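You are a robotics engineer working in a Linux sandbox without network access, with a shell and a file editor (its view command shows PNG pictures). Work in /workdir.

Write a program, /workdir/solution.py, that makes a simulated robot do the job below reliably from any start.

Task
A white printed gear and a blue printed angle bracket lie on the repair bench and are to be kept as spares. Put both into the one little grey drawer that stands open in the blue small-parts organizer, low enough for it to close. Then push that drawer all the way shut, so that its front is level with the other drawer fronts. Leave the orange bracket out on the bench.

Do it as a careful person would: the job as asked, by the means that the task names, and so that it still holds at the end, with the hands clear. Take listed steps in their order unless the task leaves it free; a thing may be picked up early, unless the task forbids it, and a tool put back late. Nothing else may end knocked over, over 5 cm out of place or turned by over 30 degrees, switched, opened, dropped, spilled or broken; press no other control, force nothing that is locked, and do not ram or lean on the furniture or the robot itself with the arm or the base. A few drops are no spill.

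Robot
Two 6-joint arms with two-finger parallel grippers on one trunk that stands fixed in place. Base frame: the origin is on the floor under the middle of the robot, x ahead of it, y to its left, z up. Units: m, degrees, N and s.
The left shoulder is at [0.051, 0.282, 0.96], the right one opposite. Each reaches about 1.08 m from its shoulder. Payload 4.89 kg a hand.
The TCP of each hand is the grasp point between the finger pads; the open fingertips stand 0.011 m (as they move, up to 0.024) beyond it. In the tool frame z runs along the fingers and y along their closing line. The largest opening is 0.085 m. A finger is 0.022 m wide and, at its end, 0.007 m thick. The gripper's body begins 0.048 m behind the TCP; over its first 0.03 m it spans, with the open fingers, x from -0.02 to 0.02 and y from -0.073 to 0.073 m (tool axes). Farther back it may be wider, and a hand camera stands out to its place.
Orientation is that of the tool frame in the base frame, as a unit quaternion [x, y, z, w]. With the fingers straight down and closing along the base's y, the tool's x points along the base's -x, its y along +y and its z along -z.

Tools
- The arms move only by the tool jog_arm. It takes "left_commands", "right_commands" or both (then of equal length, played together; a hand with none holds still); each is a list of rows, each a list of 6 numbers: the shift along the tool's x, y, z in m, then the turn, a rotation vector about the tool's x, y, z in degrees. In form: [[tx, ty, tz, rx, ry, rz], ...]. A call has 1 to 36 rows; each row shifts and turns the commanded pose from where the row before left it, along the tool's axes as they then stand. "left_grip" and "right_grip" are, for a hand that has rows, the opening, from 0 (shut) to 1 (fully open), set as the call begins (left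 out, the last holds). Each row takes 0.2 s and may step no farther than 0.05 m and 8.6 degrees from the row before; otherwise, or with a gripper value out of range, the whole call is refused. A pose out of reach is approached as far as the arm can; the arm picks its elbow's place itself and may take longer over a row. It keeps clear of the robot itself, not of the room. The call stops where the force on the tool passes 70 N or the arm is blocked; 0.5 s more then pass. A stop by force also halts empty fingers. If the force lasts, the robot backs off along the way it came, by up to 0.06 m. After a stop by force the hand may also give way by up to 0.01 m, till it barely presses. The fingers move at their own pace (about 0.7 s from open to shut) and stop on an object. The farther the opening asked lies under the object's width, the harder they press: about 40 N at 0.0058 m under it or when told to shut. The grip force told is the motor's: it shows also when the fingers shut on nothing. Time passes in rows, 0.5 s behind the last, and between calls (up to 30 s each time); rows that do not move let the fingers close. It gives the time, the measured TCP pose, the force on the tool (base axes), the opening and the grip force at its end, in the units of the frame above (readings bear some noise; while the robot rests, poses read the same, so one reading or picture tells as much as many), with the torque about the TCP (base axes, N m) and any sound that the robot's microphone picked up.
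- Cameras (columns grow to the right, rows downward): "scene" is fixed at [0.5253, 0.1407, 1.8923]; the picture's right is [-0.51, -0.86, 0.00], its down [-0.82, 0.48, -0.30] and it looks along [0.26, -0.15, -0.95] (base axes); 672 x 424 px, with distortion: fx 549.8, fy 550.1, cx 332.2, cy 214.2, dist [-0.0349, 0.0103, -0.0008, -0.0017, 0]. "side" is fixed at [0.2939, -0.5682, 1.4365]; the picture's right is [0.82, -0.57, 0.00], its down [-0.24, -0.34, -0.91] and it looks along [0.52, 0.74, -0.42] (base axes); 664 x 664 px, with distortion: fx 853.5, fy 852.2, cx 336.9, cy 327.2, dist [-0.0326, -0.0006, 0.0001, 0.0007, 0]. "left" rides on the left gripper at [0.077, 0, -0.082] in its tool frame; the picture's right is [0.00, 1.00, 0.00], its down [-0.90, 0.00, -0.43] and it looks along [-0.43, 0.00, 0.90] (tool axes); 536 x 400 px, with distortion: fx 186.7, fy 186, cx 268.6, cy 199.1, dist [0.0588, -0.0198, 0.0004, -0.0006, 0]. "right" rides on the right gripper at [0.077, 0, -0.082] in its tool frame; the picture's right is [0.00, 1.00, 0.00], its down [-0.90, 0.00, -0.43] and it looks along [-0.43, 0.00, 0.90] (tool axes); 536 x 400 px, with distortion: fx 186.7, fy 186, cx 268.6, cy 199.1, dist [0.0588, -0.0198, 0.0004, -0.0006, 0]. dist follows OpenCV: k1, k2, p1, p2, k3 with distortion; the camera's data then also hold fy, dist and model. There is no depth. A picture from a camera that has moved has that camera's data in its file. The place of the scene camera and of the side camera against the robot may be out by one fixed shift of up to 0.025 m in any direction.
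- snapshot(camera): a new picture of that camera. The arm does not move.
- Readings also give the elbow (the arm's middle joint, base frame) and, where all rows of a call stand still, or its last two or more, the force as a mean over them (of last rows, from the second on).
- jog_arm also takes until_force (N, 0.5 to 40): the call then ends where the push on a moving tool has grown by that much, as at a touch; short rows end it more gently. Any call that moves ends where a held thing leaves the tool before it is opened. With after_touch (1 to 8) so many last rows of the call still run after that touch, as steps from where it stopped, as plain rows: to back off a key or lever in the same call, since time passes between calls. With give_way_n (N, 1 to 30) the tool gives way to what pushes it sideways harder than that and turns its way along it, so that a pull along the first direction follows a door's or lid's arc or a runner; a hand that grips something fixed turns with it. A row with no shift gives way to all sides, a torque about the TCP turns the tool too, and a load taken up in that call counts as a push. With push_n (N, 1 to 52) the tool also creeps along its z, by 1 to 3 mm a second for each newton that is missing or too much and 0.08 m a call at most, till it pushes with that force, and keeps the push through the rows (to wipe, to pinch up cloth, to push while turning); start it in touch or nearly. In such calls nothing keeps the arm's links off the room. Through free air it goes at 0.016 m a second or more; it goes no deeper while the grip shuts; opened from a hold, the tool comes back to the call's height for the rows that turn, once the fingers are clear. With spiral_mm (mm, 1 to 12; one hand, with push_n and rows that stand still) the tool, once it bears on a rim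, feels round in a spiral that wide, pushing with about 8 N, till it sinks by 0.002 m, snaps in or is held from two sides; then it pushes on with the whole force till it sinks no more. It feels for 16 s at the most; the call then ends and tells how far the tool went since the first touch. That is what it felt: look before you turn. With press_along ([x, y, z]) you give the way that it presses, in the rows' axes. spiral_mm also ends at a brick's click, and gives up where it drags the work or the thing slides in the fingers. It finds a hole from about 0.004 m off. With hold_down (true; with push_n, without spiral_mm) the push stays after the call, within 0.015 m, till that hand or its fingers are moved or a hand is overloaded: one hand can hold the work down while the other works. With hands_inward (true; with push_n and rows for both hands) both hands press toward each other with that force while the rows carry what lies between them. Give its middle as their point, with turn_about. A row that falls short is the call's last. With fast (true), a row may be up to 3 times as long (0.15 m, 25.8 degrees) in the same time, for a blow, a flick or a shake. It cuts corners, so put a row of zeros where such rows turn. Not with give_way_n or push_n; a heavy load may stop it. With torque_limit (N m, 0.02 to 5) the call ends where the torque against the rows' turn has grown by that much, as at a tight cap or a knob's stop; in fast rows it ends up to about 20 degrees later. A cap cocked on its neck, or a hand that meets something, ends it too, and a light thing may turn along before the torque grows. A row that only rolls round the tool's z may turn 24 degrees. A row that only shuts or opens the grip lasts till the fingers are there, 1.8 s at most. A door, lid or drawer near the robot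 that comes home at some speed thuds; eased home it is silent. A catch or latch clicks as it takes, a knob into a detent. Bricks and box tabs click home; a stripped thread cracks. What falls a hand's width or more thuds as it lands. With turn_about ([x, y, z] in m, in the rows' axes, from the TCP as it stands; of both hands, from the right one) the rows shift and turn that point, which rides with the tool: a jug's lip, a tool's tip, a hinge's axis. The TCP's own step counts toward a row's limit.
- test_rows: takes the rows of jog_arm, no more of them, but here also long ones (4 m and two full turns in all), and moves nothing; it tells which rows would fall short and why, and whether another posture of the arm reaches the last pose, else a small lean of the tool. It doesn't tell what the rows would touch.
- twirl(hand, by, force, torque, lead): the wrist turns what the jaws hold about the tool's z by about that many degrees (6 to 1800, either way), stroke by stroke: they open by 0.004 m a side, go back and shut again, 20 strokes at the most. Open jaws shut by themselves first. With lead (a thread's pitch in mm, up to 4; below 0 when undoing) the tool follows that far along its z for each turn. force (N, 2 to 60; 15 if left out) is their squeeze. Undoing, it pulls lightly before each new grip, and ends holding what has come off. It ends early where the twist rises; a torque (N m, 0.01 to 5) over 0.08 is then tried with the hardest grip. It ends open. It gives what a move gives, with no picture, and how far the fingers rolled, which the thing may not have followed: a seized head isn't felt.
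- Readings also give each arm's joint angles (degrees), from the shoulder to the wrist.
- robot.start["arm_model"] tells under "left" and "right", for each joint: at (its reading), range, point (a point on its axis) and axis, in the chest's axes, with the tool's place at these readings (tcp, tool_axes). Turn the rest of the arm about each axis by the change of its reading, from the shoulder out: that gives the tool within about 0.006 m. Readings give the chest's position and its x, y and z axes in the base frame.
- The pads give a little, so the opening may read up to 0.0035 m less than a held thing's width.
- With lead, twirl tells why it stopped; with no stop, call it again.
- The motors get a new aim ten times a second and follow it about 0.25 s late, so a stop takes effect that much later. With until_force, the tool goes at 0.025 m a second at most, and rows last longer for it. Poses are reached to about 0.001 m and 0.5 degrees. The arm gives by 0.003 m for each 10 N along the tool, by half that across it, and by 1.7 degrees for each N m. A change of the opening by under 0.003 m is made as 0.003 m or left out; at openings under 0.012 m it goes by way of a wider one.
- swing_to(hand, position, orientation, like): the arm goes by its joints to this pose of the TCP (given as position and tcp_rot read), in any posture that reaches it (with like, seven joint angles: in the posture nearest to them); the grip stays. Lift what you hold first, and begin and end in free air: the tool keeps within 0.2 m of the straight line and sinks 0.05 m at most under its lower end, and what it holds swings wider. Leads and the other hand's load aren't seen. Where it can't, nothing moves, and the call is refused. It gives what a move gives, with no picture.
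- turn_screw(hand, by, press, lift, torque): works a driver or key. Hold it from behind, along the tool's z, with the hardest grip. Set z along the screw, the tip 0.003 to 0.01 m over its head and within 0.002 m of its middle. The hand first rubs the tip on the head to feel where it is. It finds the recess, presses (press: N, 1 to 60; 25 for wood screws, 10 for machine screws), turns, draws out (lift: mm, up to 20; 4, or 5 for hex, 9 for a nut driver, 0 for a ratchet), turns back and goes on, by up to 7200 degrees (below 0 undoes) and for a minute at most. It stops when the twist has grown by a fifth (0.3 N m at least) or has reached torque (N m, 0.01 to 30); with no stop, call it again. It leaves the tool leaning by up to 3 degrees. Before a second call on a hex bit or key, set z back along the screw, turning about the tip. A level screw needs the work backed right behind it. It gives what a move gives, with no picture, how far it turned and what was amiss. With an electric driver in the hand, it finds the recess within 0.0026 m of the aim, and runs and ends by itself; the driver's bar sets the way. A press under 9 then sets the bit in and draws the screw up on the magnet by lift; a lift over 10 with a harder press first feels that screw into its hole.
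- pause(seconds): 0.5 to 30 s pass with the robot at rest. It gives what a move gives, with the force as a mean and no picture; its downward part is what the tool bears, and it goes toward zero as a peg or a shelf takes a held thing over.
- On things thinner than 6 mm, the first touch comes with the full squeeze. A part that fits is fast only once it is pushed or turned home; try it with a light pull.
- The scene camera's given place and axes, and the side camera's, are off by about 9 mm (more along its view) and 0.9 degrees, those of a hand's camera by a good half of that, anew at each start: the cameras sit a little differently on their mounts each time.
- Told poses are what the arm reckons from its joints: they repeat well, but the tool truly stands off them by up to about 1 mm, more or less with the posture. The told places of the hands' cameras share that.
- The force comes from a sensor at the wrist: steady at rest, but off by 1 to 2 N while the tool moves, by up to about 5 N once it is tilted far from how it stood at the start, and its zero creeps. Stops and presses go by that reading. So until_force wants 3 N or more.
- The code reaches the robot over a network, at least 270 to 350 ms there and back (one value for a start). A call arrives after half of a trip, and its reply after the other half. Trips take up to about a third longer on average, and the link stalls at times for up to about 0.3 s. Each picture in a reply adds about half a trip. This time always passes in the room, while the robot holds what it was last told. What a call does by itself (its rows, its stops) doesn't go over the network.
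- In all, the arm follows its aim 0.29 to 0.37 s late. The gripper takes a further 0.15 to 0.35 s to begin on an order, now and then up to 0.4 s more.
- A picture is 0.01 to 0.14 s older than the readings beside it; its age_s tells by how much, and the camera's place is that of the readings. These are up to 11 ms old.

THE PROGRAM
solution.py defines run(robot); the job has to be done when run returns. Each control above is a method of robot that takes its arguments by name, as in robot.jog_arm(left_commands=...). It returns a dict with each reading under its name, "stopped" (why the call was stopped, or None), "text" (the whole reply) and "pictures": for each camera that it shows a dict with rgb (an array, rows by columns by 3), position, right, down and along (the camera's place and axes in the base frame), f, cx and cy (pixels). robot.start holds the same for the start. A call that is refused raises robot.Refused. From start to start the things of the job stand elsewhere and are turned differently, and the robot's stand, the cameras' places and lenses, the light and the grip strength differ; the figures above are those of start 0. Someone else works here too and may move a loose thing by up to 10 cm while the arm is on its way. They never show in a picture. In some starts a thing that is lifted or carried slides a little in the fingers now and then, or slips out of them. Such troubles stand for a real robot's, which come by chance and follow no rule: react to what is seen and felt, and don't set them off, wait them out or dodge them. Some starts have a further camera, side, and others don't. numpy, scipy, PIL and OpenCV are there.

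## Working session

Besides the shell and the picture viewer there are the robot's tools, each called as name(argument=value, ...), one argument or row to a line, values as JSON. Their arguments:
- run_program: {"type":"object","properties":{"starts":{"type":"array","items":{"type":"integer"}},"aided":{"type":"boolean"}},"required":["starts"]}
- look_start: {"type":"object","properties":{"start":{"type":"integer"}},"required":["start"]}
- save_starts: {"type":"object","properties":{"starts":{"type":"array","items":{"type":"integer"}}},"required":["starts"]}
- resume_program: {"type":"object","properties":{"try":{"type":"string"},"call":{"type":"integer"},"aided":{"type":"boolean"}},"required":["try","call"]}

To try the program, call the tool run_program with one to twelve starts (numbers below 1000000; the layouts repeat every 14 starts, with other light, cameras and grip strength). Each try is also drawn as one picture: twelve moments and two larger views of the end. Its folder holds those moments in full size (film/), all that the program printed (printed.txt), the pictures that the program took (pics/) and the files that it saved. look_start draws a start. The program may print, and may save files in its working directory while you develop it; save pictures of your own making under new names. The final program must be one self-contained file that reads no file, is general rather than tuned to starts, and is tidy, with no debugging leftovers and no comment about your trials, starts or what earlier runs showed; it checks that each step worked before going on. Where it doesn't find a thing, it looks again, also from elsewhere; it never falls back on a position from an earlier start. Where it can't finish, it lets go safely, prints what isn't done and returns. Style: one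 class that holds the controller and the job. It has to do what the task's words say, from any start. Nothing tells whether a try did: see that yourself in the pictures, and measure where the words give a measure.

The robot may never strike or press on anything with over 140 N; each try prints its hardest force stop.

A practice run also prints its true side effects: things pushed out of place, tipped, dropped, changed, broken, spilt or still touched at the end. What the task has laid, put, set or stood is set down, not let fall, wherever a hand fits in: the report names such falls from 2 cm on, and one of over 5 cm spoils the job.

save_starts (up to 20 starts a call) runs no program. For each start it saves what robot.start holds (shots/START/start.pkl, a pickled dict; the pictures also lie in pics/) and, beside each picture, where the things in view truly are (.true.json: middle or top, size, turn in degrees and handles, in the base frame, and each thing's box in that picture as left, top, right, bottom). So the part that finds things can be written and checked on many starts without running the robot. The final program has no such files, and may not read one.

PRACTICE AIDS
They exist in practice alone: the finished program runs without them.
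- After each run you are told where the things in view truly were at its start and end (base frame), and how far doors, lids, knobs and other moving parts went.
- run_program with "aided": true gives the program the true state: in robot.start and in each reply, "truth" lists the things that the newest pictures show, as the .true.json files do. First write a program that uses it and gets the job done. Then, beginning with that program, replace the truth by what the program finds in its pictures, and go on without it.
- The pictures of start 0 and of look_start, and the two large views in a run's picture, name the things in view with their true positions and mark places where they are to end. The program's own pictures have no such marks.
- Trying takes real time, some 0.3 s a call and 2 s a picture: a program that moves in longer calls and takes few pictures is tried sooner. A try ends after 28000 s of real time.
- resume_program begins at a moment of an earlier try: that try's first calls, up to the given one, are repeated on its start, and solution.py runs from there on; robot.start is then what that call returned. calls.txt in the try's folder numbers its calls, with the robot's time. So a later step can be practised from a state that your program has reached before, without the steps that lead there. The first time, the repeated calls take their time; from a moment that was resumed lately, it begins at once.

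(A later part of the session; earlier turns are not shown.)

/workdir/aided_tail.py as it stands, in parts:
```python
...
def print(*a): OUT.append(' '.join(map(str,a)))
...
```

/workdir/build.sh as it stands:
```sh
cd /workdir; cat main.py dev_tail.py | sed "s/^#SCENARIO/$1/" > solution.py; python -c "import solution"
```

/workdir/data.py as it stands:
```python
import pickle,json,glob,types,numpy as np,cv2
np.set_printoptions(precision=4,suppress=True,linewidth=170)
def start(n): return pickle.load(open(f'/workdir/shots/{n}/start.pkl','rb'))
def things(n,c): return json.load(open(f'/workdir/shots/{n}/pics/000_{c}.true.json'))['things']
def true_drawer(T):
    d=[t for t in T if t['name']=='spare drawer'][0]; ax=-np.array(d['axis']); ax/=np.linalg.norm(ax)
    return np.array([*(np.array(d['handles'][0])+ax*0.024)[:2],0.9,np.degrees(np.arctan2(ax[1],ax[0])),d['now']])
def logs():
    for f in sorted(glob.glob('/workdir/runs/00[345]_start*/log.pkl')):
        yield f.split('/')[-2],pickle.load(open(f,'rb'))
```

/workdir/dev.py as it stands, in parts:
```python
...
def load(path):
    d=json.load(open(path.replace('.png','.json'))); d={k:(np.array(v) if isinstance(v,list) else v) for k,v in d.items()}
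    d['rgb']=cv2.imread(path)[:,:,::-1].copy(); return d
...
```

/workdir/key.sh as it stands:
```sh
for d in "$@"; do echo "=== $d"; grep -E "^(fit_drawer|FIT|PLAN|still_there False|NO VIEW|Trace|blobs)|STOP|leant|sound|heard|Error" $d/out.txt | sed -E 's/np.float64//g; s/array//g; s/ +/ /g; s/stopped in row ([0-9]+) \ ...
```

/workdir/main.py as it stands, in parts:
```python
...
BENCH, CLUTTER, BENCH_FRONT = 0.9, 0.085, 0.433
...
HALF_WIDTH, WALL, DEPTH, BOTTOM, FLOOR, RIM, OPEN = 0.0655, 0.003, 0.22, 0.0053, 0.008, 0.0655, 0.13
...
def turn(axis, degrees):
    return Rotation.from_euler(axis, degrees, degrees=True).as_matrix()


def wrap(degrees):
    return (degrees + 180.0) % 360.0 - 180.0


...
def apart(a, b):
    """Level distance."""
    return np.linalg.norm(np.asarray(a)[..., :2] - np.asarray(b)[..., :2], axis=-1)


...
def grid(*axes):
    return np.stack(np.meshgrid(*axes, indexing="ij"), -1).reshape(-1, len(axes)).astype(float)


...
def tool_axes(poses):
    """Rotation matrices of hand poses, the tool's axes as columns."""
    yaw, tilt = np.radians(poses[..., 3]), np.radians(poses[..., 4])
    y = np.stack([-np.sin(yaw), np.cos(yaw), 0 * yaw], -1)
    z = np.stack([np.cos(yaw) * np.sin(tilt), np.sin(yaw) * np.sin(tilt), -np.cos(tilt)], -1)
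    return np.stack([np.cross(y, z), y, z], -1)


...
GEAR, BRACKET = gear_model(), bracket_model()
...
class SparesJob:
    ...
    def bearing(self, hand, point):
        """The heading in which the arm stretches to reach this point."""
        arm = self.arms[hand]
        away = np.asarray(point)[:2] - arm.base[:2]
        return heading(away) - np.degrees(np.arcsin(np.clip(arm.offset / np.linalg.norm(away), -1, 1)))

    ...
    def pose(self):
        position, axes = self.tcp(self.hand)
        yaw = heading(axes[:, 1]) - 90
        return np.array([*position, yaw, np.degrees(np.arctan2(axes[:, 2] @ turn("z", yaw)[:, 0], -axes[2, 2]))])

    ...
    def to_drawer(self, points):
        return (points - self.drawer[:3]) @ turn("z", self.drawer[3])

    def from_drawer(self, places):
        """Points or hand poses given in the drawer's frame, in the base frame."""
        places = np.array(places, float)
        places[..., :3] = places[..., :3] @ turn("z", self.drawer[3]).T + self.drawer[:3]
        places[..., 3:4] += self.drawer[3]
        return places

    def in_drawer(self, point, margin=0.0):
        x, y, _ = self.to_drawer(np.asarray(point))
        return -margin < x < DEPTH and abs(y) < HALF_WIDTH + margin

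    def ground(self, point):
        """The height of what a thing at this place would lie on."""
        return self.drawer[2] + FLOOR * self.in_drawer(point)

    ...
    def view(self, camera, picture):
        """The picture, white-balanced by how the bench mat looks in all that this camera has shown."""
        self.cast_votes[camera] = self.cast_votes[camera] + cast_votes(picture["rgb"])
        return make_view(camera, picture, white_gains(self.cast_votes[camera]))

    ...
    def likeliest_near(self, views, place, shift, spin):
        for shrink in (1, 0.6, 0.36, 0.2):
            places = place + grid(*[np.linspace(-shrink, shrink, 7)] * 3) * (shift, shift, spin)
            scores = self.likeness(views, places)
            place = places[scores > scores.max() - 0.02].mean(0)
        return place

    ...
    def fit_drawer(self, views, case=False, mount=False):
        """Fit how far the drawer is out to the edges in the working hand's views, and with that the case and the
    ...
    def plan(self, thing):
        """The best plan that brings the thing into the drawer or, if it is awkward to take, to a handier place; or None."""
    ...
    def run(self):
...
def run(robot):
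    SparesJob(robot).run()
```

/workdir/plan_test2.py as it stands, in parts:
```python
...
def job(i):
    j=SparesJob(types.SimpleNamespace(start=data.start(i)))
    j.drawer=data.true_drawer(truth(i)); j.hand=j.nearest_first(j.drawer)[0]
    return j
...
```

```bash
cd /workdir; cat plan_test2.py | head -40; cat > plan_test4.py <<'E'
from plan_test2 import *
rng=np.random.default_rng(int(sys.argv[1])); N=int(sys.argv[2]); mode=sys.argv[3]
def lying(j,model,r,xy,yaw):
    rest=model.rests[r]; axes=turn('z',yaw)@rest.axes
    o=j.from_drawer([*xy,0]); o[2]=j.ground(o)-rest.foot
    o[:2]-=(axes@model.centre)[:2]
    return SimpleNamespace(model=model,rest=rest,axes=axes,origin=o)
j=job(1)
def az(j,p):
    return j.bearing('left',p[:3]-j.arms['left'].tool*tool_axes(p)[:,2])
for n in range(N):
    j.stowed={}
    model,r,c={'gear0':(GEAR,0,(-0.23,0.02)),'br0':(BRACKET,0,(-0.22,-0.27))}[mode]
    if model is BRACKET: j.stowed['gear']=lying(j,GEAR,0,(0.09,0),0)
    a=2*np.pi*n/N; xy=(max(-0.28,c[0]+0.1*np.cos(a)),c[1]+0.1*np.sin(a)); th=lying(j,model,r,xy,rng.uniform(0,360))
    spots=j.from_drawer(grid(np.arange(-0.26,-0.09,0.02),np.arange(-0.1,0.1,0.02),[0]))
    j.clutter=SimpleNamespace(corner=np.zeros(3),cell=1,distance=np.ones((3,3,3)),free_spots=spots)
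    t=time.time(); p=j.plan(th); t=time.time()-t
    if p is None: print(np.round(xy,3),'NONE %.0fs'%t); continue
    loc=j.to_drawer(p.place.pose[:3])
    print(np.round(xy,3),p.hand[0],'g %.0f %.0f w%.3f c%.1f'%(wrap(p.grasp.pose[3]-j.drawer[3]),p.grasp.pose[4],p.grasp.width,p.grasp.cost),'az %.0f %.0f'%(az(j,p.grasp.pose),az(j,p.grasp.above)),'->' if j.in_drawer(p.place.pose[:3]) else 'BENCH',loc.round(3),'%.0f c%.1f %.0fs'%(p.place.pose[4],p.place.cost,t))
E
python plan_test4.py 0 12 gear0 & python plan_test4.py 0 12 br0 > /tmp/b.txt; wait; cat /tmp/b.txt
```

```text
import pickle,json,time,sys,types
from main import *
import data
def truth(i):
    T=[]
    for c in ('scene','side','left','right'):
        try: T+=data.things(i,c)
        except FileNotFoundError: pass
    return T
def thing(model,t):
    return SimpleNamespace(model=model,rest=model.rests[0],axes=turn('z',t['yaw']),origin=np.array([*t['centre'][:2],0.9]))
def job(i):
    j=SparesJob(types.SimpleNamespace(start=data.start(i)))
    j.drawer=data.true_drawer(truth(i)); j.hand=j.nearest_first(j.drawer)[0]
    return j
def let_go_at(held,pose):
    ax=tool_axes(pose); axes=ax@held.axes; o=ax@held.origin+pose[:3]
    yaw=heading(axes[:,0]); t=SimpleNamespace(model=held.model,rest=held.model.rests[0],axes=turn('z',yaw),origin=np.array([*o[:2],0.908]))
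    return t
if __name__=='__main__':
  for i in map(int,sys.argv[1:]):
    j=job(i); T=truth(i); print('==',i,j.hand,j.drawer)
    for model in (GEAR,BRACKET):
        th=thing(model,[t for t in T if t['name']=='printed '+model.name][0]); t=time.time()
        p=j.plan(th); t1=time.time()
        if p is None: print('  no plan'); continue
        hand,g,pl=p.hand,p.grasp,p.place
        loc=j.to_drawer(pl.pose[:3])
        print('  ',model.name,hand,g.pose.round(3),g.width,round(g.cost,2),'|',loc.round(3),round(wrap(pl.pose[3]-j.drawer[3])),pl.pose[4],round(pl.cost,2),(pl.above-pl.pose).round(3),'%.1fs'%(t1-t))
        j.stowed[model.name]=let_go_at(in_hand(th,g.pose),pl.pose)
        x=j.to_drawer(placed(j.stowed[model.name])); print('      x',x[:,0].min().round(3),x[:,0].max().round(3),'y',x[:,1].min().round(3),x[:,1].max().round(3))
[-0.13  0.02] l g 49 10 w0.018 c0.6 az 122 122 -> [ 0.083 -0.     0.047] 25 c1.3 5s
[-0.143  0.07 ] l g 52 10 w0.018 c0.6 az 131 131 -> [0.083 0.    0.047] 25 c1.3 5s
[-0.18   0.107] l g 75 10 w0.018 c0.6 az 138 138 -> [ 0.083 -0.     0.047] 25 c1.3 5s
[-0.23  0.12] l g 111 15 w0.018 c1.2 az 139 139 -> [0.084 0.    0.046] 25 c1.1 6s
[-0.28   0.107] l g 143 20 w0.018 c2.0 az 139 139 -> [0.086 0.    0.045] 25 c0.9 6s
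[-0.28  0.07] l g 149 15 w0.018 c1.6 az 139 139 -> [ 0.084 -0.     0.046] 25 c1.1 5s
[-0.28  0.02] l g 143 10 w0.018 c1.6 az 136 136 -> [0.083 0.    0.047] 25 c1.3 5s
[-0.28 -0.03] l g 128 10 w0.018 c1.7 az 124 124 -> [0.083 0.    0.047] 25 c1.3 5s
[-0.28  -0.067] l g 121 10 w0.018 c1.7 az 114 114 -> [ 0.083 -0.     0.047] 25 c1.3 5s
[-0.23 -0.08] l g 97 10 w0.018 c1.1 az 105 105 -> [0.083 0.    0.047] 25 c1.3 4s
[-0.18  -0.067] l g 84 10 w0.018 c0.8 az 106 106 -> [0.083 0.    0.047] 25 c1.3 4s
[-0.143 -0.03 ] l g 61 10 w0.018 c0.6 az 113 113 -> [ 0.083 -0.     0.047] 25 c1.3 4s
[-0.12 -0.27] l g 49 10 w0.008 c0.3 az 74 74 -> [0.037 0.01  0.052] 10 c0.9 2s
[-0.133 -0.22 ] l g -83 10 w0.008 c0.5 az 92 92 -> [0.037 0.01  0.052] 10 c0.9 2s
[-0.17  -0.183] l g 15 10 w0.008 c0.1 az 85 85 -> [ 0.037 -0.01   0.052] 10 c0.9 2s
[-0.22 -0.17] l g 6 5 w0.008 c0.4 az 89 89 -> [ 0.039 -0.01   0.051] 5 c0.9 2s
[-0.27  -0.183] l g -67 0 w0.008 c1.2 az 89 89 -> [ 0.034 -0.01   0.05 ] 0 c0.9 2s
[-0.28 -0.22] l g -31 5 w0.008 c0.7 az 78 78 -> [ 0.039 -0.01   0.051] 5 c0.9 2s
[-0.28 -0.27] l g 38 10 w0.008 c0.4 az 65 65 -> [0.037 0.01  0.052] 10 c0.9 2s
[-0.28 -0.32] l g -97 10 w0.008 c0.4 az 67 67 -> [ 0.037 -0.01   0.052] 10 c0.9 2s
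[-0.27  -0.357] l g 16 10 w0.008 c0.2 az 54 54 -> [0.037 0.01  0.052] 10 c0.9 2s
[-0.22 -0.37] l g -23 15 w0.008 c0.1 az 54 54 -> [ 0.036 -0.01   0.053] 15 c0.9 2s
[-0.17  -0.357] l g -66 15 w0.008 c0.1 az 68 68 -> [ 0.036 -0.01   0.053] 15 c0.9 2s
[-0.133 -0.32 ] l g 1 15 w0.008 c0.1 az 64 64 -> [ 0.036 -0.01   0.053] 15 c0.9 2s
```

```bash
cd /workdir; bash build.sh ""; echo ok
```

```text
ok
```

run_program(
  starts=[1,239,253,13,6,206],
  aided=true,
)

```text
start 1: the program ran to its end; ended at 189 s after 72 calls; force stops 0; side effects: none; picture: runs/022_start1/film.png
truly, at the start (base frame, m): printed gear middle [-0.014, 0.67, 0.909], turned 66.0 degrees; spare compartment top [0.004, 0.984, 0.908], turned 0.0 degrees; printed bracket middle [0.276, 0.68, 0.918], turned -151.0 degrees; spare drawer middle [0.004, 0.997, 0.925], slid to 0.13 (shut 0.0, open 0.16); wire brush middle [0.483, 0.693, 0.918], turned -92.0 degrees; worn brass nozzle middle [0.42, 0.8, 0.974], turned 0.0 degrees; new brass nozzle middle [0.34, 0.69, 0.904], turned -90.0 degrees; ball bearing middle [0.68, 0.7, 0.903], turned -90.0 degrees; belt pulley middle [0.76, 0.67, 0.908], turned -90.0 degrees; printed bracket middle [0.189, 0.7, 0.918], turned -90.0 degrees
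truly, at the end (base frame, m): printed gear middle [0.004, 1.118, 0.917], turned -52.0 degrees; printed bracket middle [0.021, 1.063, 0.926], turned -180.0 degrees; spare drawer middle [0.004, 1.127, 0.925], slid to -0.0 (shut 0.0, open 0.16); wire brush middle [0.483, 0.693, 0.918], turned -92.0 degrees
truly, parts that move: spare drawer slides from 0 (shut) to 160 (open) mm: 130 at the start, -0 to 130 on the way, -0 at the end; spring drawer slides from 0 (shut) to 160 (open) mm: 0 at the start, 0 to 0 on the way, 0 at the end; desiccant drawer slides from 0 (shut) to 160 (open) mm: 0 at the start, 0 to 0 on the way, 0 at the end; pulley drawer slides from 0 (shut) to 160 (open) mm: 0 at the start, 0 to 0 on the way, 0 at the end; board drawer slides from 0 (shut) to 160 (open) mm: 0 at the start, 0 to 0 on the way, 0 at the end; saver drawer slides from 0 (shut) to 160 (open) mm: 0 at the start, 0 to 0 on the way, 0 at the end; bearing drawer slides from 0 (shut) to 160 (open) mm: 0 at the start, 0 to 0 on the way, 0 at the end; thumbwheel drawer slides from 0 (shut) to 160 (open) mm: 0 at the start, 0 to 0 on the way, 0 at the end
Done: the gear and the bracket are in the drawer, and it is shut.

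start 239: the program ran to its end; ended at 209 s after 83 calls; force stops 0; side effects: none; picture: runs/022_start239/film.png
truly, at the start (base frame, m): printed gear middle [-0.014, 0.67, 0.909], turned 66.0 degrees; spare compartment top [0.004, 0.984, 0.908], turned 0.0 degrees; printed bracket middle [0.276, 0.68, 0.918], turned -151.0 degrees; spare drawer middle [0.004, 0.997, 0.925], slid to 0.13 (shut 0.0, open 0.16)
truly, at the end (base frame, m): printed gear middle [0.005, 1.12, 0.917], turned -44.0 degrees; printed bracket middle [0.014, 1.076, 0.928], turned 168.0 degrees; spare drawer middle [0.004, 1.127, 0.925], slid to -0.0 (shut 0.0, open 0.16); wire brush middle [0.483, 0.693, 0.918], turned -92.0 degrees
truly, parts that move: spare drawer slides from 0 (shut) to 160 (open) mm: 130 at the start, -0 to 130 on the way, -0 at the end; spring drawer slides from 0 (shut) to 160 (open) mm: 0 at the start, 0 to 0 on the way, 0 at the end; desiccant drawer slides from 0 (shut) to 160 (open) mm: 0 at the start, 0 to 0 on the way, 0 at the end; pulley drawer slides from 0 (shut) to 160 (open) mm: 0 at the start, 0 to 0 on the way, 0 at the end; board drawer slides from 0 (shut) to 160 (open) mm: 0 at the start, 0 to 0 on the way, 0 at the end; saver drawer slides from 0 (shut) to 160 (open) mm: 0 at the start, 0 to 0 on the way, 0 at the end; bearing drawer slides from 0 (shut) to 160 (open) mm: 0 at the start, 0 to 0 on the way, 0 at the end; thumbwheel drawer slides from 0 (shut) to 160 (open) mm: 0 at the start, 0 to 0 on the way, 0 at the end
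Done: the gear and the bracket are in the drawer, and it is shut.

start 253: the program ran to its end; ended at 194 s after 72 calls; force stops 0; side effects: none; picture: runs/022_start253/film.png
truly, at the start (base frame, m): printed gear middle [-0.014, 0.67, 0.909], turned 66.0 degrees; spare compartment top [0.004, 0.984, 0.908], turned 0.0 degrees; printed bracket middle [0.276, 0.68, 0.918], turned -151.0 degrees; spare drawer middle [0.004, 0.997, 0.925], slid to 0.13 (shut 0.0, open 0.16); printed bracket middle [0.189, 0.7, 0.918], turned -90.0 degrees; wire brush middle [0.483, 0.693, 0.918], turned -92.0 degrees; test rig flywheel middle [0.656, 0.948, 1.006], turned to 0.0 degrees (shut 0.0, open 360.0); test rig motor clamp middle [0.656, 0.939, 0.988], turned to -0.0 degrees (shut 0.0, open 110.0)
truly, at the end (base frame, m): printed gear middle [0.005, 1.118, 0.917], turned -52.0 degrees; printed bracket middle [0.02, 1.063, 0.926], turned -180.0 degrees; spare drawer middle [0.004, 1.127, 0.925], slid to -0.0 (shut 0.0, open 0.16); wire brush middle [0.483, 0.693, 0.918], turned -92.0 degrees
truly, parts that move: spare drawer slides from 0 (shut) to 160 (open) mm: 130 at the start, -0 to 130 on the way, -0 at the end; test rig flywheel turns from 0 (shut) to 360 (open) degrees: 0 at the start, 0 to 0 on the way, 0 at the end; test rig motor clamp turns from 0 (shut) to 110 (open) degrees: -0 at the start, -0 to -0 on the way, -0 at the end; spring drawer slides from 0 (shut) to 160 (open) mm: 0 at the start, 0 to 0 on the way, 0 at the end; pulley drawer slides from 0 (shut) to 160 (open) mm: 0 at the start, 0 to 0 on the way, 0 at the end; desiccant drawer slides from 0 (shut) to 160 (open) mm: 0 at the start, 0 to 0 on the way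, 0 at the end; board drawer slides from 0 (shut) to 160 (open) mm: 0 at the start, 0 to 0 on the way, 0 at the end; saver drawer slides from 0 (shut) to 160 (open) mm: 0 at the start, 0 to 0 on the way, 0 at the end
Done: the gear and the bracket are in the drawer, and it is shut.

start 13: the program ran to its end; ended at 214 s after 85 calls; force stops 0; side effects: none; picture: runs/022_start13/film.png
truly, at the start (base frame, m): printed gear middle [0.525, 0.568, 0.909], turned 158.0 degrees; spare compartment top [0.663, 0.728, 0.908], turned -45.0 degrees; printed bracket middle [0.494, 0.449, 0.918], turned 46.0 degrees; spare drawer middle [0.673, 0.738, 0.925], slid to 0.13 (shut 0.0, open 0.16); pliers middle [0.372, 0.644, 0.908], turned 25.0 degrees; printed bracket middle [0.607, 0.325, 0.918], turned -135.0 degrees
truly, at the end (base frame, m): printed gear middle [0.761, 0.824, 0.917], turned 176.0 degrees; printed bracket middle [0.73, 0.772, 0.926], turned 135.0 degrees; spare drawer middle [0.765, 0.83, 0.925], slid to -0.0 (shut 0.0, open 0.16); printed bracket middle [0.607, 0.325, 0.918], turned -135.0 degrees; pliers middle [0.372, 0.644, 0.908], turned 25.0 degrees; new brass nozzle middle [0.693, 0.283, 0.904], turned -135.0 degrees
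truly, parts that move: spare drawer slides from 0 (shut) to 160 (open) mm: 130 at the start, -0 to 130 on the way, -0 at the end; spring drawer slides from 0 (shut) to 160 (open) mm: 0 at the start, 0 to 0 on the way, 0 at the end; desiccant drawer slides from 0 (shut) to 160 (open) mm: 0 at the start, 0 to 0 on the way, 0 at the end; pulley drawer slides from 0 (shut) to 160 (open) mm: 0 at the start, 0 to 0 on the way, 0 at the end; board drawer slides from 0 (shut) to 160 (open) mm: 0 at the start, 0 to 0 on the way, 0 at the end; saver drawer slides from 0 (shut) to 160 (open) mm: 0 at the start, 0 to 0 on the way, 0 at the end; bearing drawer slides from 0 (shut) to 160 (open) mm: 0 at the start, 0 to 0 on the way, 0 at the end; thumbwheel drawer slides from 0 (shut) to 160 (open) mm: 0 at the start, 0 to 0 on the way, 0 at the end
Done: the gear and the bracket are in the drawer, and it is shut.

start 6: the program ran to its end; ended at 194 s after 72 calls; force stops 0; side effects: none; picture: runs/022_start6/film.png
truly, at the start (base frame, m): printed gear middle [0.833, 0.243, 0.909], turned 92.0 degrees; spare compartment top [1.084, 0.296, 0.908], turned -90.0 degrees; printed bracket middle [0.8, -0.149, 0.918], turned 173.0 degrees; spare drawer middle [1.097, 0.296, 0.925], slid to 0.13 (shut 0.0, open 0.16)
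truly, at the end (base frame, m): printed gear middle [1.219, 0.295, 0.917], turned 93.0 degrees; printed bracket middle [1.163, 0.311, 0.926], turned -90.0 degrees; spare drawer middle [1.227, 0.296, 0.925], slid to -0.0 (shut 0.0, open 0.16); belt pulley middle [0.77, -0.46, 0.908], turned 180.0 degrees
truly, parts that move: spare drawer slides from 0 (shut) to 160 (open) mm: 130 at the start, -0 to 130 on the way, -0 at the end; spring drawer slides from 0 (shut) to 160 (open) mm: 0 at the start, 0 to 0 on the way, 0 at the end; pulley drawer slides from 0 (shut) to 160 (open) mm: 0 at the start, 0 to 0 on the way, 0 at the end; desiccant drawer slides from 0 (shut) to 160 (open) mm: 0 at the start, 0 to 0 on the way, 0 at the end; board drawer slides from 0 (shut) to 160 (open) mm: 0 at the start, 0 to 0 on the way, 0 at the end; saver drawer slides from 0 (shut) to 160 (open) mm: 0 at the start, 0 to 0 on the way, 0 at the end; bearing drawer slides from 0 (shut) to 160 (open) mm: 0 at the start, 0 to 0 on the way, 0 at the end; thumbwheel drawer slides from 0 (shut) to 160 (open) mm: 0 at the start, 0 to 0 on the way, 0 at the end
Done: the gear and the bracket are in the drawer, and it is shut.

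start 206: the program ran to its end; ended at 224 s after 84 calls; force stops 0; side effects: none; picture: runs/022_start206/film.png
truly, at the start (base frame, m): printed gear middle [0.628, -0.05, 0.909], turned -86.0 degrees; spare compartment top [0.984, -0.004, 0.908], turned -90.0 degrees; printed bracket middle [0.742, -0.304, 0.918], turned -79.0 degrees; spare drawer middle [0.997, -0.004, 0.925], slid to 0.13 (shut 0.0, open 0.16); printed bracket middle [0.661, -0.25, 0.918], turned 180.0 degrees; wire brush middle [0.693, -0.483, 0.918], turned 178.0 degrees; pliers middle [0.718, 0.142, 0.908], turned -20.0 degrees
truly, at the end (base frame, m): printed gear middle [1.119, 0.003, 0.917], turned -93.0 degrees; printed bracket middle [1.065, 0.004, 0.926], turned -91.0 degrees; spare drawer middle [1.127, -0.004, 0.925], slid to -0.0 (shut 0.0, open 0.16); wire brush middle [0.693, -0.483, 0.918], turned 178.0 degrees; cross screwdriver middle [0.7, 0.4, 0.915], turned -75.0 degrees; printed bracket middle [0.661, -0.25, 0.918], turned 180.0 degrees
truly, parts that move: spare drawer slides from 0 (shut) to 160 (open) mm: 130 at the start, -0 to 130 on the way, -0 at the end; spring drawer slides from 0 (shut) to 160 (open) mm: 0 at the start, 0 to 0 on the way, 0 at the end; desiccant drawer slides from 0 (shut) to 160 (open) mm: 0 at the start, 0 to 0 on the way, 0 at the end; pulley drawer slides from 0 (shut) to 160 (open) mm: 0 at the start, 0 to 0 on the way, 0 at the end; board drawer slides from 0 (shut) to 160 (open) mm: 0 at the start, 0 to 0 on the way, 0 at the end; saver drawer slides from 0 (shut) to 160 (open) mm: 0 at the start, 0 to 0 on the way, 0 at the end; bearing drawer slides from 0 (shut) to 160 (open) mm: 0 at the start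, 0 to 0 on the way, 0 at the end; thumbwheel drawer slides from 0 (shut) to 160 (open) mm: 0 at the start, 0 to 0 on the way, 0 at the end
Done: the gear and the bracket are in the drawer, and it is shut.
```

```bash
cd /workdir; grep -h KIND runs/022*/out.txt | sed -E 's/[-0-9.]+/#/g' | sort | uniq -c | cut -c1-220; grep -c "leant\|blocked" runs/022*/out.txt; for d in runs/022*; do grep -oE " J [-0-9.]+" $d/out.txt | sort -k2 -n | sed -n '1p;$p' | tr '\n' ' '; echo; done; W=170 bash key.sh runs/022_start239 runs/022_start13 runs/022_start206
```

```text
      6 KIND chest axes: [[#, #, #], [#, #, #], [#, #, #]]
      6 KIND chest position: [#, #, #]
      6 KIND left joints allow a turn about the tool's z of: [#, #]
      6 KIND left_elbow: [#, #, #]
      6 KIND left_ft_torque: [#, #, #]
      6 KIND left_grasp_force: #
      6 KIND left_joint angles: [#, #, #, #, #, #, #]
      6 KIND left_mean force: [#, #, #]
      6 KIND left_position: [#, #, #]
      6 KIND left_tcp_rot: [#, #, #, #]
      6 KIND left_width: #
      6 KIND left_wrist_force: [#, #, #]
      6 KIND right joints allow a turn about the tool's z of: [#, #]
      6 KIND right_elbow: [#, #, #]
      6 KIND right_ft_torque: [#, #, #]
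      6 KIND right_grasp_force: #
      6 KIND right_joint angles: [#, #, #, #, #, #, #]
      6 KIND right_mean force: [#, #, #]
      6 KIND right_position: [#, #, #]
      6 KIND right_tcp_rot: [#, #, #, #]
      6 KIND right_width: #
      6 KIND right_wrist_force: [#, #, #]
      5 KIND stopped in row # (left hand): the force on the tool changed by as much as was asked; the commanded pose now lies on the row's line, as far along as the tool got
      1 KIND stopped in row # (left hand): the held thing left the tool; the commanded pose is now the measured one
      1 KIND stopped in row # (right hand): the force on the tool changed by as much as was asked; the commanded pose now lies on the row's line, as far along as the tool got
      6 KIND time_s: #
runs/022_start1/out.txt:0
runs/022_start13/out.txt:0
runs/022_start206/out.txt:0
runs/022_start239/out.txt:0
runs/022_start253/out.txt:0
runs/022_start6/out.txt:0
 J -141.1  J -19.2 
 J -54.2  J -16.1 
 J -19.7  J 29.8 
 J -142.6  J -19.5 
 J -141.4  J -19.6 
 J -19.9  J 37.8 
=== runs/022_start239
Trace guess 0 [ 0.0145 0.882 91.1427]
fit_drawer 1 True True share 0.77 [ 0.0159 0.9015 0.9 90.2764 0.1293] [ 0. 0.0007 -0.0152 0.0162 -0.0226 -0.003 ] err [ 0.0119 0.0015 -0. 0.2764 -0.0007] 0.3s
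fit_drawer 1 True True share 0.77 [ 0.0207 0.8985 0.9 90.5711 0.1286] [ 0. 0.0007 -0.0165 0.0243 -0.035 -0.003 ] err [ 0.0167 -0.0015 -0. 0.5711 -0.0014] 0.3s
fit_drawer 1 True True share 0.90 [ 0.0071 0.906 0.9 89.5449 0.1303] [ 0. 0.0007 -0.013 0.0038 0.0001 0.0001] err [ 0.0031 0.006 -0. -0.4551 0.0003] 0.3s
fit_drawer 4 True True share 0.93 [ 0.0041 0.8999 0.9001 90.2692 0.1305] [ 0.0026 -0.0033 -0.017 0.0067 0.0037 -0.0104] err [ 0.0001 -0.0001 0.0001 0.2692 0.0005] 0.9s
blobs gear scene [[0.001, 0.654], [-0.117, 0.754], [0.574, 0.69], [0.899, 0.695], [0.311, 0.796], [0.094, 1.09], [0.459, 0.797], [0.704, 0.691]]
blobs gear left [[-0.012, 0.667], [0.133, 0.582]]
FIT gear (0, ([-0.0141, 0.669 , 0.9001]), 0, 'D', ([-0.2307, 0.0193, 0. ])) true [([-0.014, 0.67, 0.909], 66.0, 0)] 0.7s
PLAN ('left', ([ -0.012, 0.67 , 0.935, 210. , 10. ]), 0.018, (1.05), '->', ([0.083, 0. , 0.047]), 0, (25.0), (1.29)) 4.7s
 [59] l stow/carry/carry/move 6 [ -0.0119 0.6698 1.0183 -149.9861 9.8251] J -127.1 w 0.0 F [0.4, -0.2, -0.8] STOP r7 the held thing left the tool; the commanded pose is n
blobs gear left [[-0.012, 0.665], [-0.133, 0.764], [0.101, 0.586]]
FIT gear (0, ([-0.014 , 0.6672, 0.9001]), 0, 'D', ([-0.2326, 0.0191, 0. ])) true [([-0.014, 0.668, 0.909], 79.0, 0)] 0.7s
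PLAN ('left', ([ -0.012, 0.669, 0.935, 210. , 10. ]), 0.018, (1.07), '->', ([0.083, 0. , 0.047]), 0, (25.0), (1.29)) 4.3s
 [111] l carry/carry/ease/move 11 {'until_force': 3.5} [ 0.0044 0.9818 0.9484 89.8328 24.9872] J -113.6 w 0.0175 F [-1.8, 0.0, 0.6] STOP r10 FORCE
fit_drawer 3 False False share 0.93 [ 0.0041 0.8999 0.9001 90.2692 0.1305] [ 0.0026 -0.0033 -0.017 0.0067 0.0037 -0.0104] err [ 0.0001 -0.0001 0.0001 0.2692 0.0009] 0.2s
FIT gear (0, ([0.0048, 0.9899, 0.9081]), 0, 'D', ([ 0.09 , -0.0011, 0.008 ])) true [([0.005, 0.99, 0.917], -43.0, 0), ([-0.296, 1.084, 0.917], -31.0, 0)] 0.8s
blobs bracket scene [[0.294, 0.667]]
blobs bracket left [[0.275, 0.679]]
FIT bracket (0, ([0.2758, 0.6804, 0.9001]), -151, 'D', ([-0.2208, -0.2707, 0. ])) true [([0.276, 0.68, 0.918], -151.0, 0), ([0.189, 0.7, 0.918], -90.0, 0)] 0.3s
PLAN ('left', ([ 0.251, 0.671, 0.944, -241.256, 10. ]), 0.008, (0.25), '->', ([0.037, 0.01 , 0.052]), 0, (10.0), (0.91)) 1.8s
 [164] l carry/carry/travel/move 14 [ -0.0071 0.9363 1.0284 -269.5293 9.5669] J -114.3 w 0.0 F [-0.5, 0.2, -0.2] STOP r15 the held thing left the tool; the commanded pose
fit_drawer 3 False False share 0.93 [ 0.0041 0.8999 0.9001 90.2692 0.1305] [ 0.0026 -0.0033 -0.017 0.0067 0.0037 -0.0104] err [ 0.0001 -0.0001 0.0001 0.2692 0.0009] 0.2s
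FIT bracket (1, ([0.0095, 0.9281, 0.9281]), 168, 'D', ([ 0.0282, -0.0055, 0.028 ])) true [([0.013, 0.947, 0.928], 168.0, 90)] 0.3s
 [194] l traced/shut_drawer/push_drawer/move 22 {'until_force': 7} [ 0.0035 0.9857 0.9343 -269.5879 29.8993] J -114.6 w 0.0 F [-1.9, -0.9, 0.5] STOP r14 FORCE
fit_drawer 2 True False share 0.83 [ 0.0039 1.03 0.9006 90.1203 -0.0004] [ 0.0026 -0.0033 -0.017 0.0067 0.0037 -0.0104] err [-0.0001 0. 0.0006 0.1203 -0.0004] 0.4s
=== runs/022_start13
Trace guess 0 [ 0.6091 0.6576 46.4178]
fit_drawer 1 True True share 0.88 [ 0.6039 0.6759 0.9 44.737 0.1296] [ 0. 0.0007 -0.0129 -0.0072 0.0016 0.001 ] err [-0.0001 0.0068 -0. -0.263 -0.0004] 0.3s
fit_drawer 4 True True share 0.89 [ 0.6039 0.6684 0.9 45.1578 0.1308] [-0.0053 -0.0022 -0.0172 -0.0051 -0. -0.0023] err [-0.0002 -0.0006 0. 0.1578 0.0008] 0.9s
blobs gear scene [[0.527, 0.56], [0.417, 0.665], [0.727, 0.414], [0.839, 0.305]]
blobs gear left [[0.523, 0.565], [0.416, 0.668]]
FIT gear (0, ([0.5254, 0.5674, 0.9 ]), 0, 'D', ([-0.1269, -0.0156, 0. ])) true [([0.525, 0.568, 0.909], 158.0, 0)] 0.7s
PLAN ('left', ([ 0.523, 0.566, 0.935, 30. , 10. ]), 0.018, (0.55), '->', ([0.083, 0. , 0.047]), 0, (25.0), (1.27)) 4.7s
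 [67] l carry/carry/ease/move 10 {'until_force': 3.5} [ 0.6622 0.7268 0.9472 45.452 25.1704] J -37.1 w 0.0176 F [0.1, 0.3, 1.6] STOP r10 FORCE
fit_drawer 3 False False share 0.94 [ 0.6038 0.6684 0.9 45.1578 0.1309] [-0.0053 -0.0022 -0.0172 -0.0051 -0. -0.0023] err [-0.0002 -0.0006 0. 0.1578 0.0009] 0.2s
FIT gear (0, ([0.6688, 0.7326, 0.908 ]), 0, 'D', ([ 0.0914, -0.0008, 0.008 ])) true [([0.669, 0.733, 0.917], 176.0, 0)] 0.7s
blobs bracket scene [[0.499, 0.444]]
blobs bracket left [[0.498, 0.452]]
FIT bracket (0, ([0.4948, 0.4493, 0.9 ]), 47, 'D', ([-0.2323, -0.0772, 0. ])) true [([0.494, 0.449, 0.918], 46.0, 0), ([0.607, 0.325, 0.918], -135.0, 0)] 0.3s
PLAN ('left', ([ 0.515, 0.466, 0.944, -43.415, 10. ]), 0.008, (0.31), '->', ([0.037, 0.01 , 0.052]), 0, (10.0), (0.87)) 1.9s
still_there False [[0.56, 0.495, 0.918], [0.607, 0.325, 0.918]]
blobs bracket left [[0.564, 0.499]]
FIT bracket (0, ([0.56 , 0.4954, 0.9 ]), 47, 'D', ([-0.1536, -0.0909, 0. ])) true [([0.56, 0.495, 0.918], 46.0, 0), ([0.607, 0.325, 0.918], -135.0, 0)] 0.3s
PLAN ('left', ([ 0.58 , 0.512, 0.944, -43.476, 10. ]), 0.008, (0.34), '->', ([0.037, 0.01 , 0.052]), 0, (10.0), (0.87)) 2.1s
 [160] l carry/carry/ease/move 10 {'until_force': 3.5} [ 0.6228 0.702 0.9516 44.9736 10.1012] J -38.5 w 0.0079 F [0.7, -0.2, 1.2] STOP r11 FORCE
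fit_drawer 3 False False share 0.94 [ 0.6039 0.6685 0.9 45.1578 0.1308] [-0.0053 -0.0022 -0.0172 -0.0051 -0. -0.0023] err [-0.0002 -0.0006 0. 0.1578 0.0008] 0.2s
FIT bracket (0, ([0.6383, 0.6794, 0.908 ]), 133, 'D', ([ 0.032 , -0.0167, 0.008 ])) true [([0.638, 0.68, 0.926], 135.0, 0), ([0.607, 0.325, 0.918], -135.0, 0)] 0.3s
 [200] l traced/shut_drawer/push_drawer/move 20 {'until_force': 7} [ 0.6641 0.7292 0.9337 45.0336 29.7611] J -37.0 w 0.0 F [-0.5, -0.3, 0.5] STOP r14 FORCE
fit_drawer 2 True False share 0.90 [ 0.6954 0.7606 0.9 44.9269 0.0001] [-0.0053 -0.0022 -0.0172 -0.0051 -0. -0.0023] err [-0.0006 -0.0004 0. -0.0731 0.0001] 0.3s
=== runs/022_start206
Trace guess 0 [ 0.92 -0.0106 4.4 ]
fit_drawer 1 True True share 0.77 [ 0.905 -0.0099 0.9 0.9573 0.1284] [ 0. 0.0013 -0.0051 0.0151 -0.0025 -0.0086] err [ 0.005 -0.0059 -0. 0.9573 -0.0016] 0.3s
fit_drawer 1 True True share 0.90 [ 0.9126 -0.0058 0.9 -0.6287 0.129 ] [-0. 0.0002 -0.0006 -0.0016 0.0024 0.0059] err [ 0.0126 -0.0018 -0. -0.6287 -0.001 ] 0.3s
fit_drawer 4 True True share 0.92 [ 0.9015 -0.0038 0.9 -0.3329 0.13 ] [ 0.0027 -0.0047 -0.0105 0.001 0.0014 0.0033] err [ 0.0015 0.0002 0. -0.3329 -0. ] 1.0s
blobs gear scene [[0.653, -0.046], [0.792, 0.136], [0.722, -0.869], [0.822, -0.294], [0.724, -0.548], [0.613, -0.702], [0.725, -0.672], [0.612, -0.634]]
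blobs gear right [[0.631, -0.051]]
FIT gear (0, ([ 0.629 , -0.0497, 0.9 ]), 0, 'D', ([-0.2722, -0.0475, 0. ])) true [([0.628, -0.05, 0.909], -86.0, 0)] 0.7s
PLAN ('right', ([ 0.625, -0.051, 0.935, 15. , 15. ]), 0.018, (1.17), '->', ([0.08 , 0.005, 0.048]), 10, (35.0), (2.11)) 2.9s
 [64] r carry/carry/ease/move 9 {'until_force': 3.5} [ 0.9798 0.0012 0.9486 9.5435 35.0608] J 18.2 w 0.0177 F [-1.3, -0.8, -2.1] STOP r9 FORCE
fit_drawer 3 False False share 0.97 [ 0.9017 -0.0038 0.9 -0.3329 0.1298] [ 0.0027 -0.0047 -0.0105 0.001 0.0014 0.0033] err [ 0.0017 0.0002 0. -0.3329 0.0001] 0.3s
FIT gear (0, ([0.9905, 0.0028, 0.908 ]), 0, 'D', ([0.0888, 0.0071, 0.008 ])) true [([0.989, 0.003, 0.917], -93.0, 0)] 0.8s
blobs bracket scene [[0.766, -0.303], [0.908, -0.6]]
blobs bracket right [[0.744, -0.306]]
FIT bracket (0, ([ 0.7437, -0.3039, 0.9 ]), -80, 'D', ([-0.1563, -0.3011, 0. ])) true [([0.742, -0.304, 0.918], -79.0, 0), ([0.661, -0.25, 0.918], 180.0, 0)] 0.3s
PLAN ('right', ([ 0.749, -0.329, 0.945, 9.867, 20. ]), 0.008, (0.27), '->', ([ 0.032, -0.018, 0.054]), 0, (25.0), (3.58)) 2.3s
 [113] r stow/pick/ease/move 10 {'until_force': 3.5} [ 0.7489 -0.3295 0.9551 9.7269 19.7313] J -5.3 w 0.0265 F [-1.4, 0.5, -0.5] STOP r7 FORCE
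blobs bracket right [[0.735, -0.336]]
FIT bracket (0, ([ 0.7358, -0.3335, 0.9 ]), -80, 'D', ([-0.164 , -0.3307, 0. ])) true [([0.734, -0.333, 0.918], -80.0, 0), ([0.661, -0.25, 0.918], 180.0, 0)] 0.3s
PLAN ('right', ([ 0.741, -0.359, 0.945, 9.708, 20. ]), 0.008, (0.27), '->', ([ 0.032, -0.018, 0.054]), 0, (25.0), (3.58)) 2.2s
 [161] r carry/carry/ease/move 10 {'until_force': 3.5} [ 0.9333 -0.0223 0.9569 -0.3604 25.4056] J 18.5 w 0.0081 F [-1.6, 0.1, -0.7] STOP r9 FORCE
fit_drawer 3 False False share 0.97 [ 0.9019 -0.0038 0.9 -0.3329 0.1296] [ 0.0027 -0.0047 -0.0105 0.001 0.0014 0.0033] err [ 0.0019 0.0002 0. -0.3329 -0.0001] 0.3s
FIT bracket (3, ([0.9368, 0.006 , 0.9337]), -92, 'D', ([0.0349, 0.01 , 0.0337])) true [([0.935, 0.004, 0.926], -91.0, 0), ([0.661, -0.25, 0.918], 180.0, 0)] 0.3s
 [203] r traced/shut_drawer/push_drawer/move 21 {'until_force': 7} [ 0.9835 -0.0042 0.9308 -0.47 40.1325] J 19.7 w 0.0 F [-1.6, -0.6, -4.0] STOP r11 FORCE
fit_drawer 2 True False share 0.90 [ 1.0309 -0.0047 0.8999 -0.376 -0.0001] [ 0.0027 -0.0047 -0.0105 0.001 0.0014 0.0033] err [ 0.0009 -0.0007 -0.0001 -0.376 -0.0001] 0.3s
```

```bash
cd /workdir; cat data.py; cat t25.py | head -40; nproc
```

```text
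import pickle,json,glob,types,numpy as np,cv2
np.set_printoptions(precision=4,suppress=True,linewidth=170)
def start(n): return pickle.load(open(f'/workdir/shots/{n}/start.pkl','rb'))
def things(n,c): return json.load(open(f'/workdir/shots/{n}/pics/000_{c}.true.json'))['things']
def true_drawer(T):
    d=[t for t in T if t['name']=='spare drawer'][0]; ax=-np.array(d['axis']); ax/=np.linalg.norm(ax)
    return np.array([*(np.array(d['handles'][0])+ax*0.024)[:2],0.9,np.degrees(np.arctan2(ax[1],ax[0])),d['now']])
def logs():
    for f in sorted(glob.glob('/workdir/runs/00[345]_start*/log.pkl')):
        yield f.split('/')[-2],pickle.load(open(f,'rb'))
# replay all logged bracket fits
import sys,pickle,types,numpy as np,cv2,data,re,glob,os
from multiprocessing import Pool
import main
from main import *
def cases(run,name):
    L=pickle.load(open(f'{run}/log.pkl','rb')); n=int(run.split('start')[1])
    job=SparesJob(types.SimpleNamespace(start=data.start(n if os.path.exists(f'shots/{n}') else n%14)))
    if not os.path.exists(f'shots/{n}'): job.cast_votes=dict.fromkeys(job.mounts,0)
    views=[]; blobs=[]; deep=False; over=None
    for l in open(f'{run}/out.txt').read().split('\n'):
        m=re.match(r"\s+pic (\d+) (\w+)",l)
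        if m:
            k=int(m[1]); e=L[k]; v=job.view(e['cam'],e['pic']); v.k=k; views.append(v); job.mounts=e['mounts']; job.drawer=e['drawer']; tag=l
            if 'look_over' in l: over=v
            if 'inspect_drawer' not in l: deep=False
        m=re.match(r"blobs \w+ (left|right) (.*)",l)
        if m: blobs=eval(m[2])
        if l.startswith('FIT'):
            if 'inspect_drawer' in tag:
                args=(views[-3:],job.from_drawer((0.15 if deep else 0.068,0,0.024)),0.052); kind='deep' if deep else 'drawer'; deep=(not deep) and 'None' in l
            else:
                if not blobs: continue
                args=([over]+views[-3:],np.r_[blobs.pop(0),0.912],0.025); kind='bench'
            if l.startswith('FIT '+name):
                T=[t for t in e['truth'] or [] if t['name']=='printed '+name]
                yield job,kind,args,T,k
def one(run):
    out=[]; seen=[]
    ls=main.least_squares
    for job,kind,args,T,k in cases(run,'bracket'):
        fits=[]
        def spy(*a,**kw):
            r=ls(*a,**kw); fits.append(r); return r
        main.least_squares=spy
        frees=[]; bo=job.blue_outline
        job.blue_outline=lambda *a:(lambda o:(frees.append(o[2].sum()) if o else None,o)[1])(SparesJob.blue_outline(job,*a))
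        th=job.fit_bracket(*args); main.least_squares=ls
        best=min(fits,key=lambda r:r.cost) if fits else None
        T=[t for t in T if apart(t['centre'],args[1])<0.09]
2
```

```bash
cd /workdir; cat > t28.py <<'E'
# first overview fit: all nine offsets
import sys,pickle,types,numpy as np,data,re,glob,os
from multiprocessing import Pool
from main import *
def one(run):
    try:
        L=pickle.load(open(f'{run}/log.pkl','rb')); n=int(run.split('start')[1])
        txt=open(f'{run}/out.txt').read()
        g=re.findall(r'Trace guess \d+ \[(.*?)\]',txt)
        if len(g)!=1: return ''
        guess=np.array(g[0].split(),float)
        job=SparesJob(types.SimpleNamespace(start=data.start(n if os.path.exists(f'shots/{n}') else n%14)))
        if not os.path.exists(f'shots/{n}'): job.cast_votes=dict.fromkeys(job.mounts,0)
        e=L[0]; job.hand=e['cam']; v=job.view(e['cam'],e['pic']); true=data.true_drawer(e['truth'])
        res=[]
        for x,y in job.likeliest_near([v],guess,0.05,2)[:2]+0.02*grid(*[(0,-1,1)]*2):
            job.drawer=np.array([x,y,BENCH,guess[2],OPEN]); job.mounts[job.hand]=np.zeros(6)
            s=job.fit_drawer([v],case=True,mount=True)
            res.append('%.2f/%2.0f'%(s,1000*apart(job.drawer,true)))
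        return run[5:].ljust(14)+' '.join(res)+'  best '+max(res)
    except Exception as x: return run+' '+repr(x)
with Pool(2) as p:
    for r in p.imap(one,sorted(glob.glob('runs/008_*')+glob.glob('runs/019_*')+glob.glob('runs/02[02]_*'))): print(r)
E
python t28.py
```

```text
019_start207  0.83/ 5 0.83/ 5 0.83/ 5 0.83/ 5 0.83/ 5 0.68/25 0.83/ 5 0.67/33 0.83/ 5  best 0.83/ 5
019_start220  0.86/ 4 0.86/ 3 0.86/ 4 0.86/ 4 0.86/ 4 0.87/ 5 0.86/ 4 0.68/36 0.86/ 4  best 0.87/ 5

019_start244  0.60/26 0.86/ 1 0.70/28 0.69/46 0.86/ 1 0.60/47 0.86/ 1 0.86/ 1 0.62/14  best 0.86/ 1
019_start245  0.67/32 0.85/ 1 0.68/32 0.27/52 0.35/59 0.20/52 0.85/ 1 0.85/ 1 0.68/15  best 0.85/ 1
019_start253  0.89/ 2 0.51/49 0.89/ 2 0.65/28 0.42/47 0.89/ 2 0.89/ 2 0.76/35 0.89/ 2  best 0.89/ 2
019_start259  0.88/ 6 0.88/ 6 0.89/ 6 0.88/ 6 0.88/ 6 0.74/108 0.88/ 6 0.66/32 0.88/ 6  best 0.89/ 6
019_start279  0.90/ 8 0.90/ 8 0.90/ 8 0.74/31 0.79/15 0.31/33 0.90/ 8 0.90/ 8 0.90/ 8  best 0.90/ 8
020_start204  0.68/23 0.67/28 0.66/33 0.39/43 0.41/46 0.15/49 0.73/12 0.87/ 1 0.67/24  best 0.87/ 1
020_start206  0.72/10 0.91/13 0.65/ 9 0.63/23 0.74/ 6 0.63/22 0.91/13 0.91/13 0.75/ 8  best 0.91/13
020_start216  0.92/ 3 0.92/ 3 0.92/ 3 0.92/ 3 0.92/ 3 0.79/28 0.92/ 3 0.68/27 0.92/ 3  best 0.92/ 3
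020_start219  0.90/ 7 0.90/ 7 0.63/30 0.61/48 0.90/ 7 0.66/49 0.90/ 7 0.90/ 7 0.90/ 7  best 0.90/ 7
020_start239  0.79/ 9 0.78/14 0.90/ 7 0.78/14 0.72/25 0.78/15 0.90/ 7 0.79/11 0.90/ 7  best 0.90/ 7
020_start241  0.87/ 2 0.87/ 2 0.62/32 0.62/45 0.87/ 2 0.64/49 0.87/ 3 0.87/ 3 0.87/ 3  best 0.87/ 3
020_start242  0.92/ 4 0.92/ 4 0.92/ 4 0.61/45 0.91/ 4 0.54/48 0.92/ 4 0.92/ 4 0.92/ 4  best 0.92/ 4
020_start268  0.91/ 4 0.91/ 4 0.66/34 0.67/46 0.91/ 4 0.68/51 0.91/ 4 0.91/ 4 0.91/ 4  best 0.91/ 4
022_start1    0.85/ 3 0.78/31 0.85/ 3 0.66/32 0.63/47 0.85/ 3 0.85/ 3 0.85/ 3 0.85/ 3  best 0.85/ 3
022_start13   0.88/ 7 0.88/ 7 0.88/ 7 0.68/22 0.67/30 0.68/29 0.88/ 7 0.88/ 7 0.88/ 7  best 0.88/ 7
022_start206  0.77/ 8 0.90/13 0.63/ 9 0.65/23 0.77/ 8 0.65/22 0.90/13 0.90/13 0.75/ 7  best 0.90/13
022_start239  0.77/12 0.77/17 0.90/ 7 0.77/16 0.69/14 0.77/12 0.90/ 7 0.77/13 0.90/ 7  best 0.90/ 7
022_start253  0.88/ 2 0.47/48 0.88/ 2 0.78/ 8 0.43/46 0.88/ 2 0.88/ 2 0.77/ 6 0.88/ 2  best 0.88/ 2
022_start6    0.89/ 1 0.89/ 1 0.89/ 1 0.89/ 1 0.89/ 1 0.65/26 0.89/ 1 0.69/30 0.89/ 1  best 0.89/ 1
```

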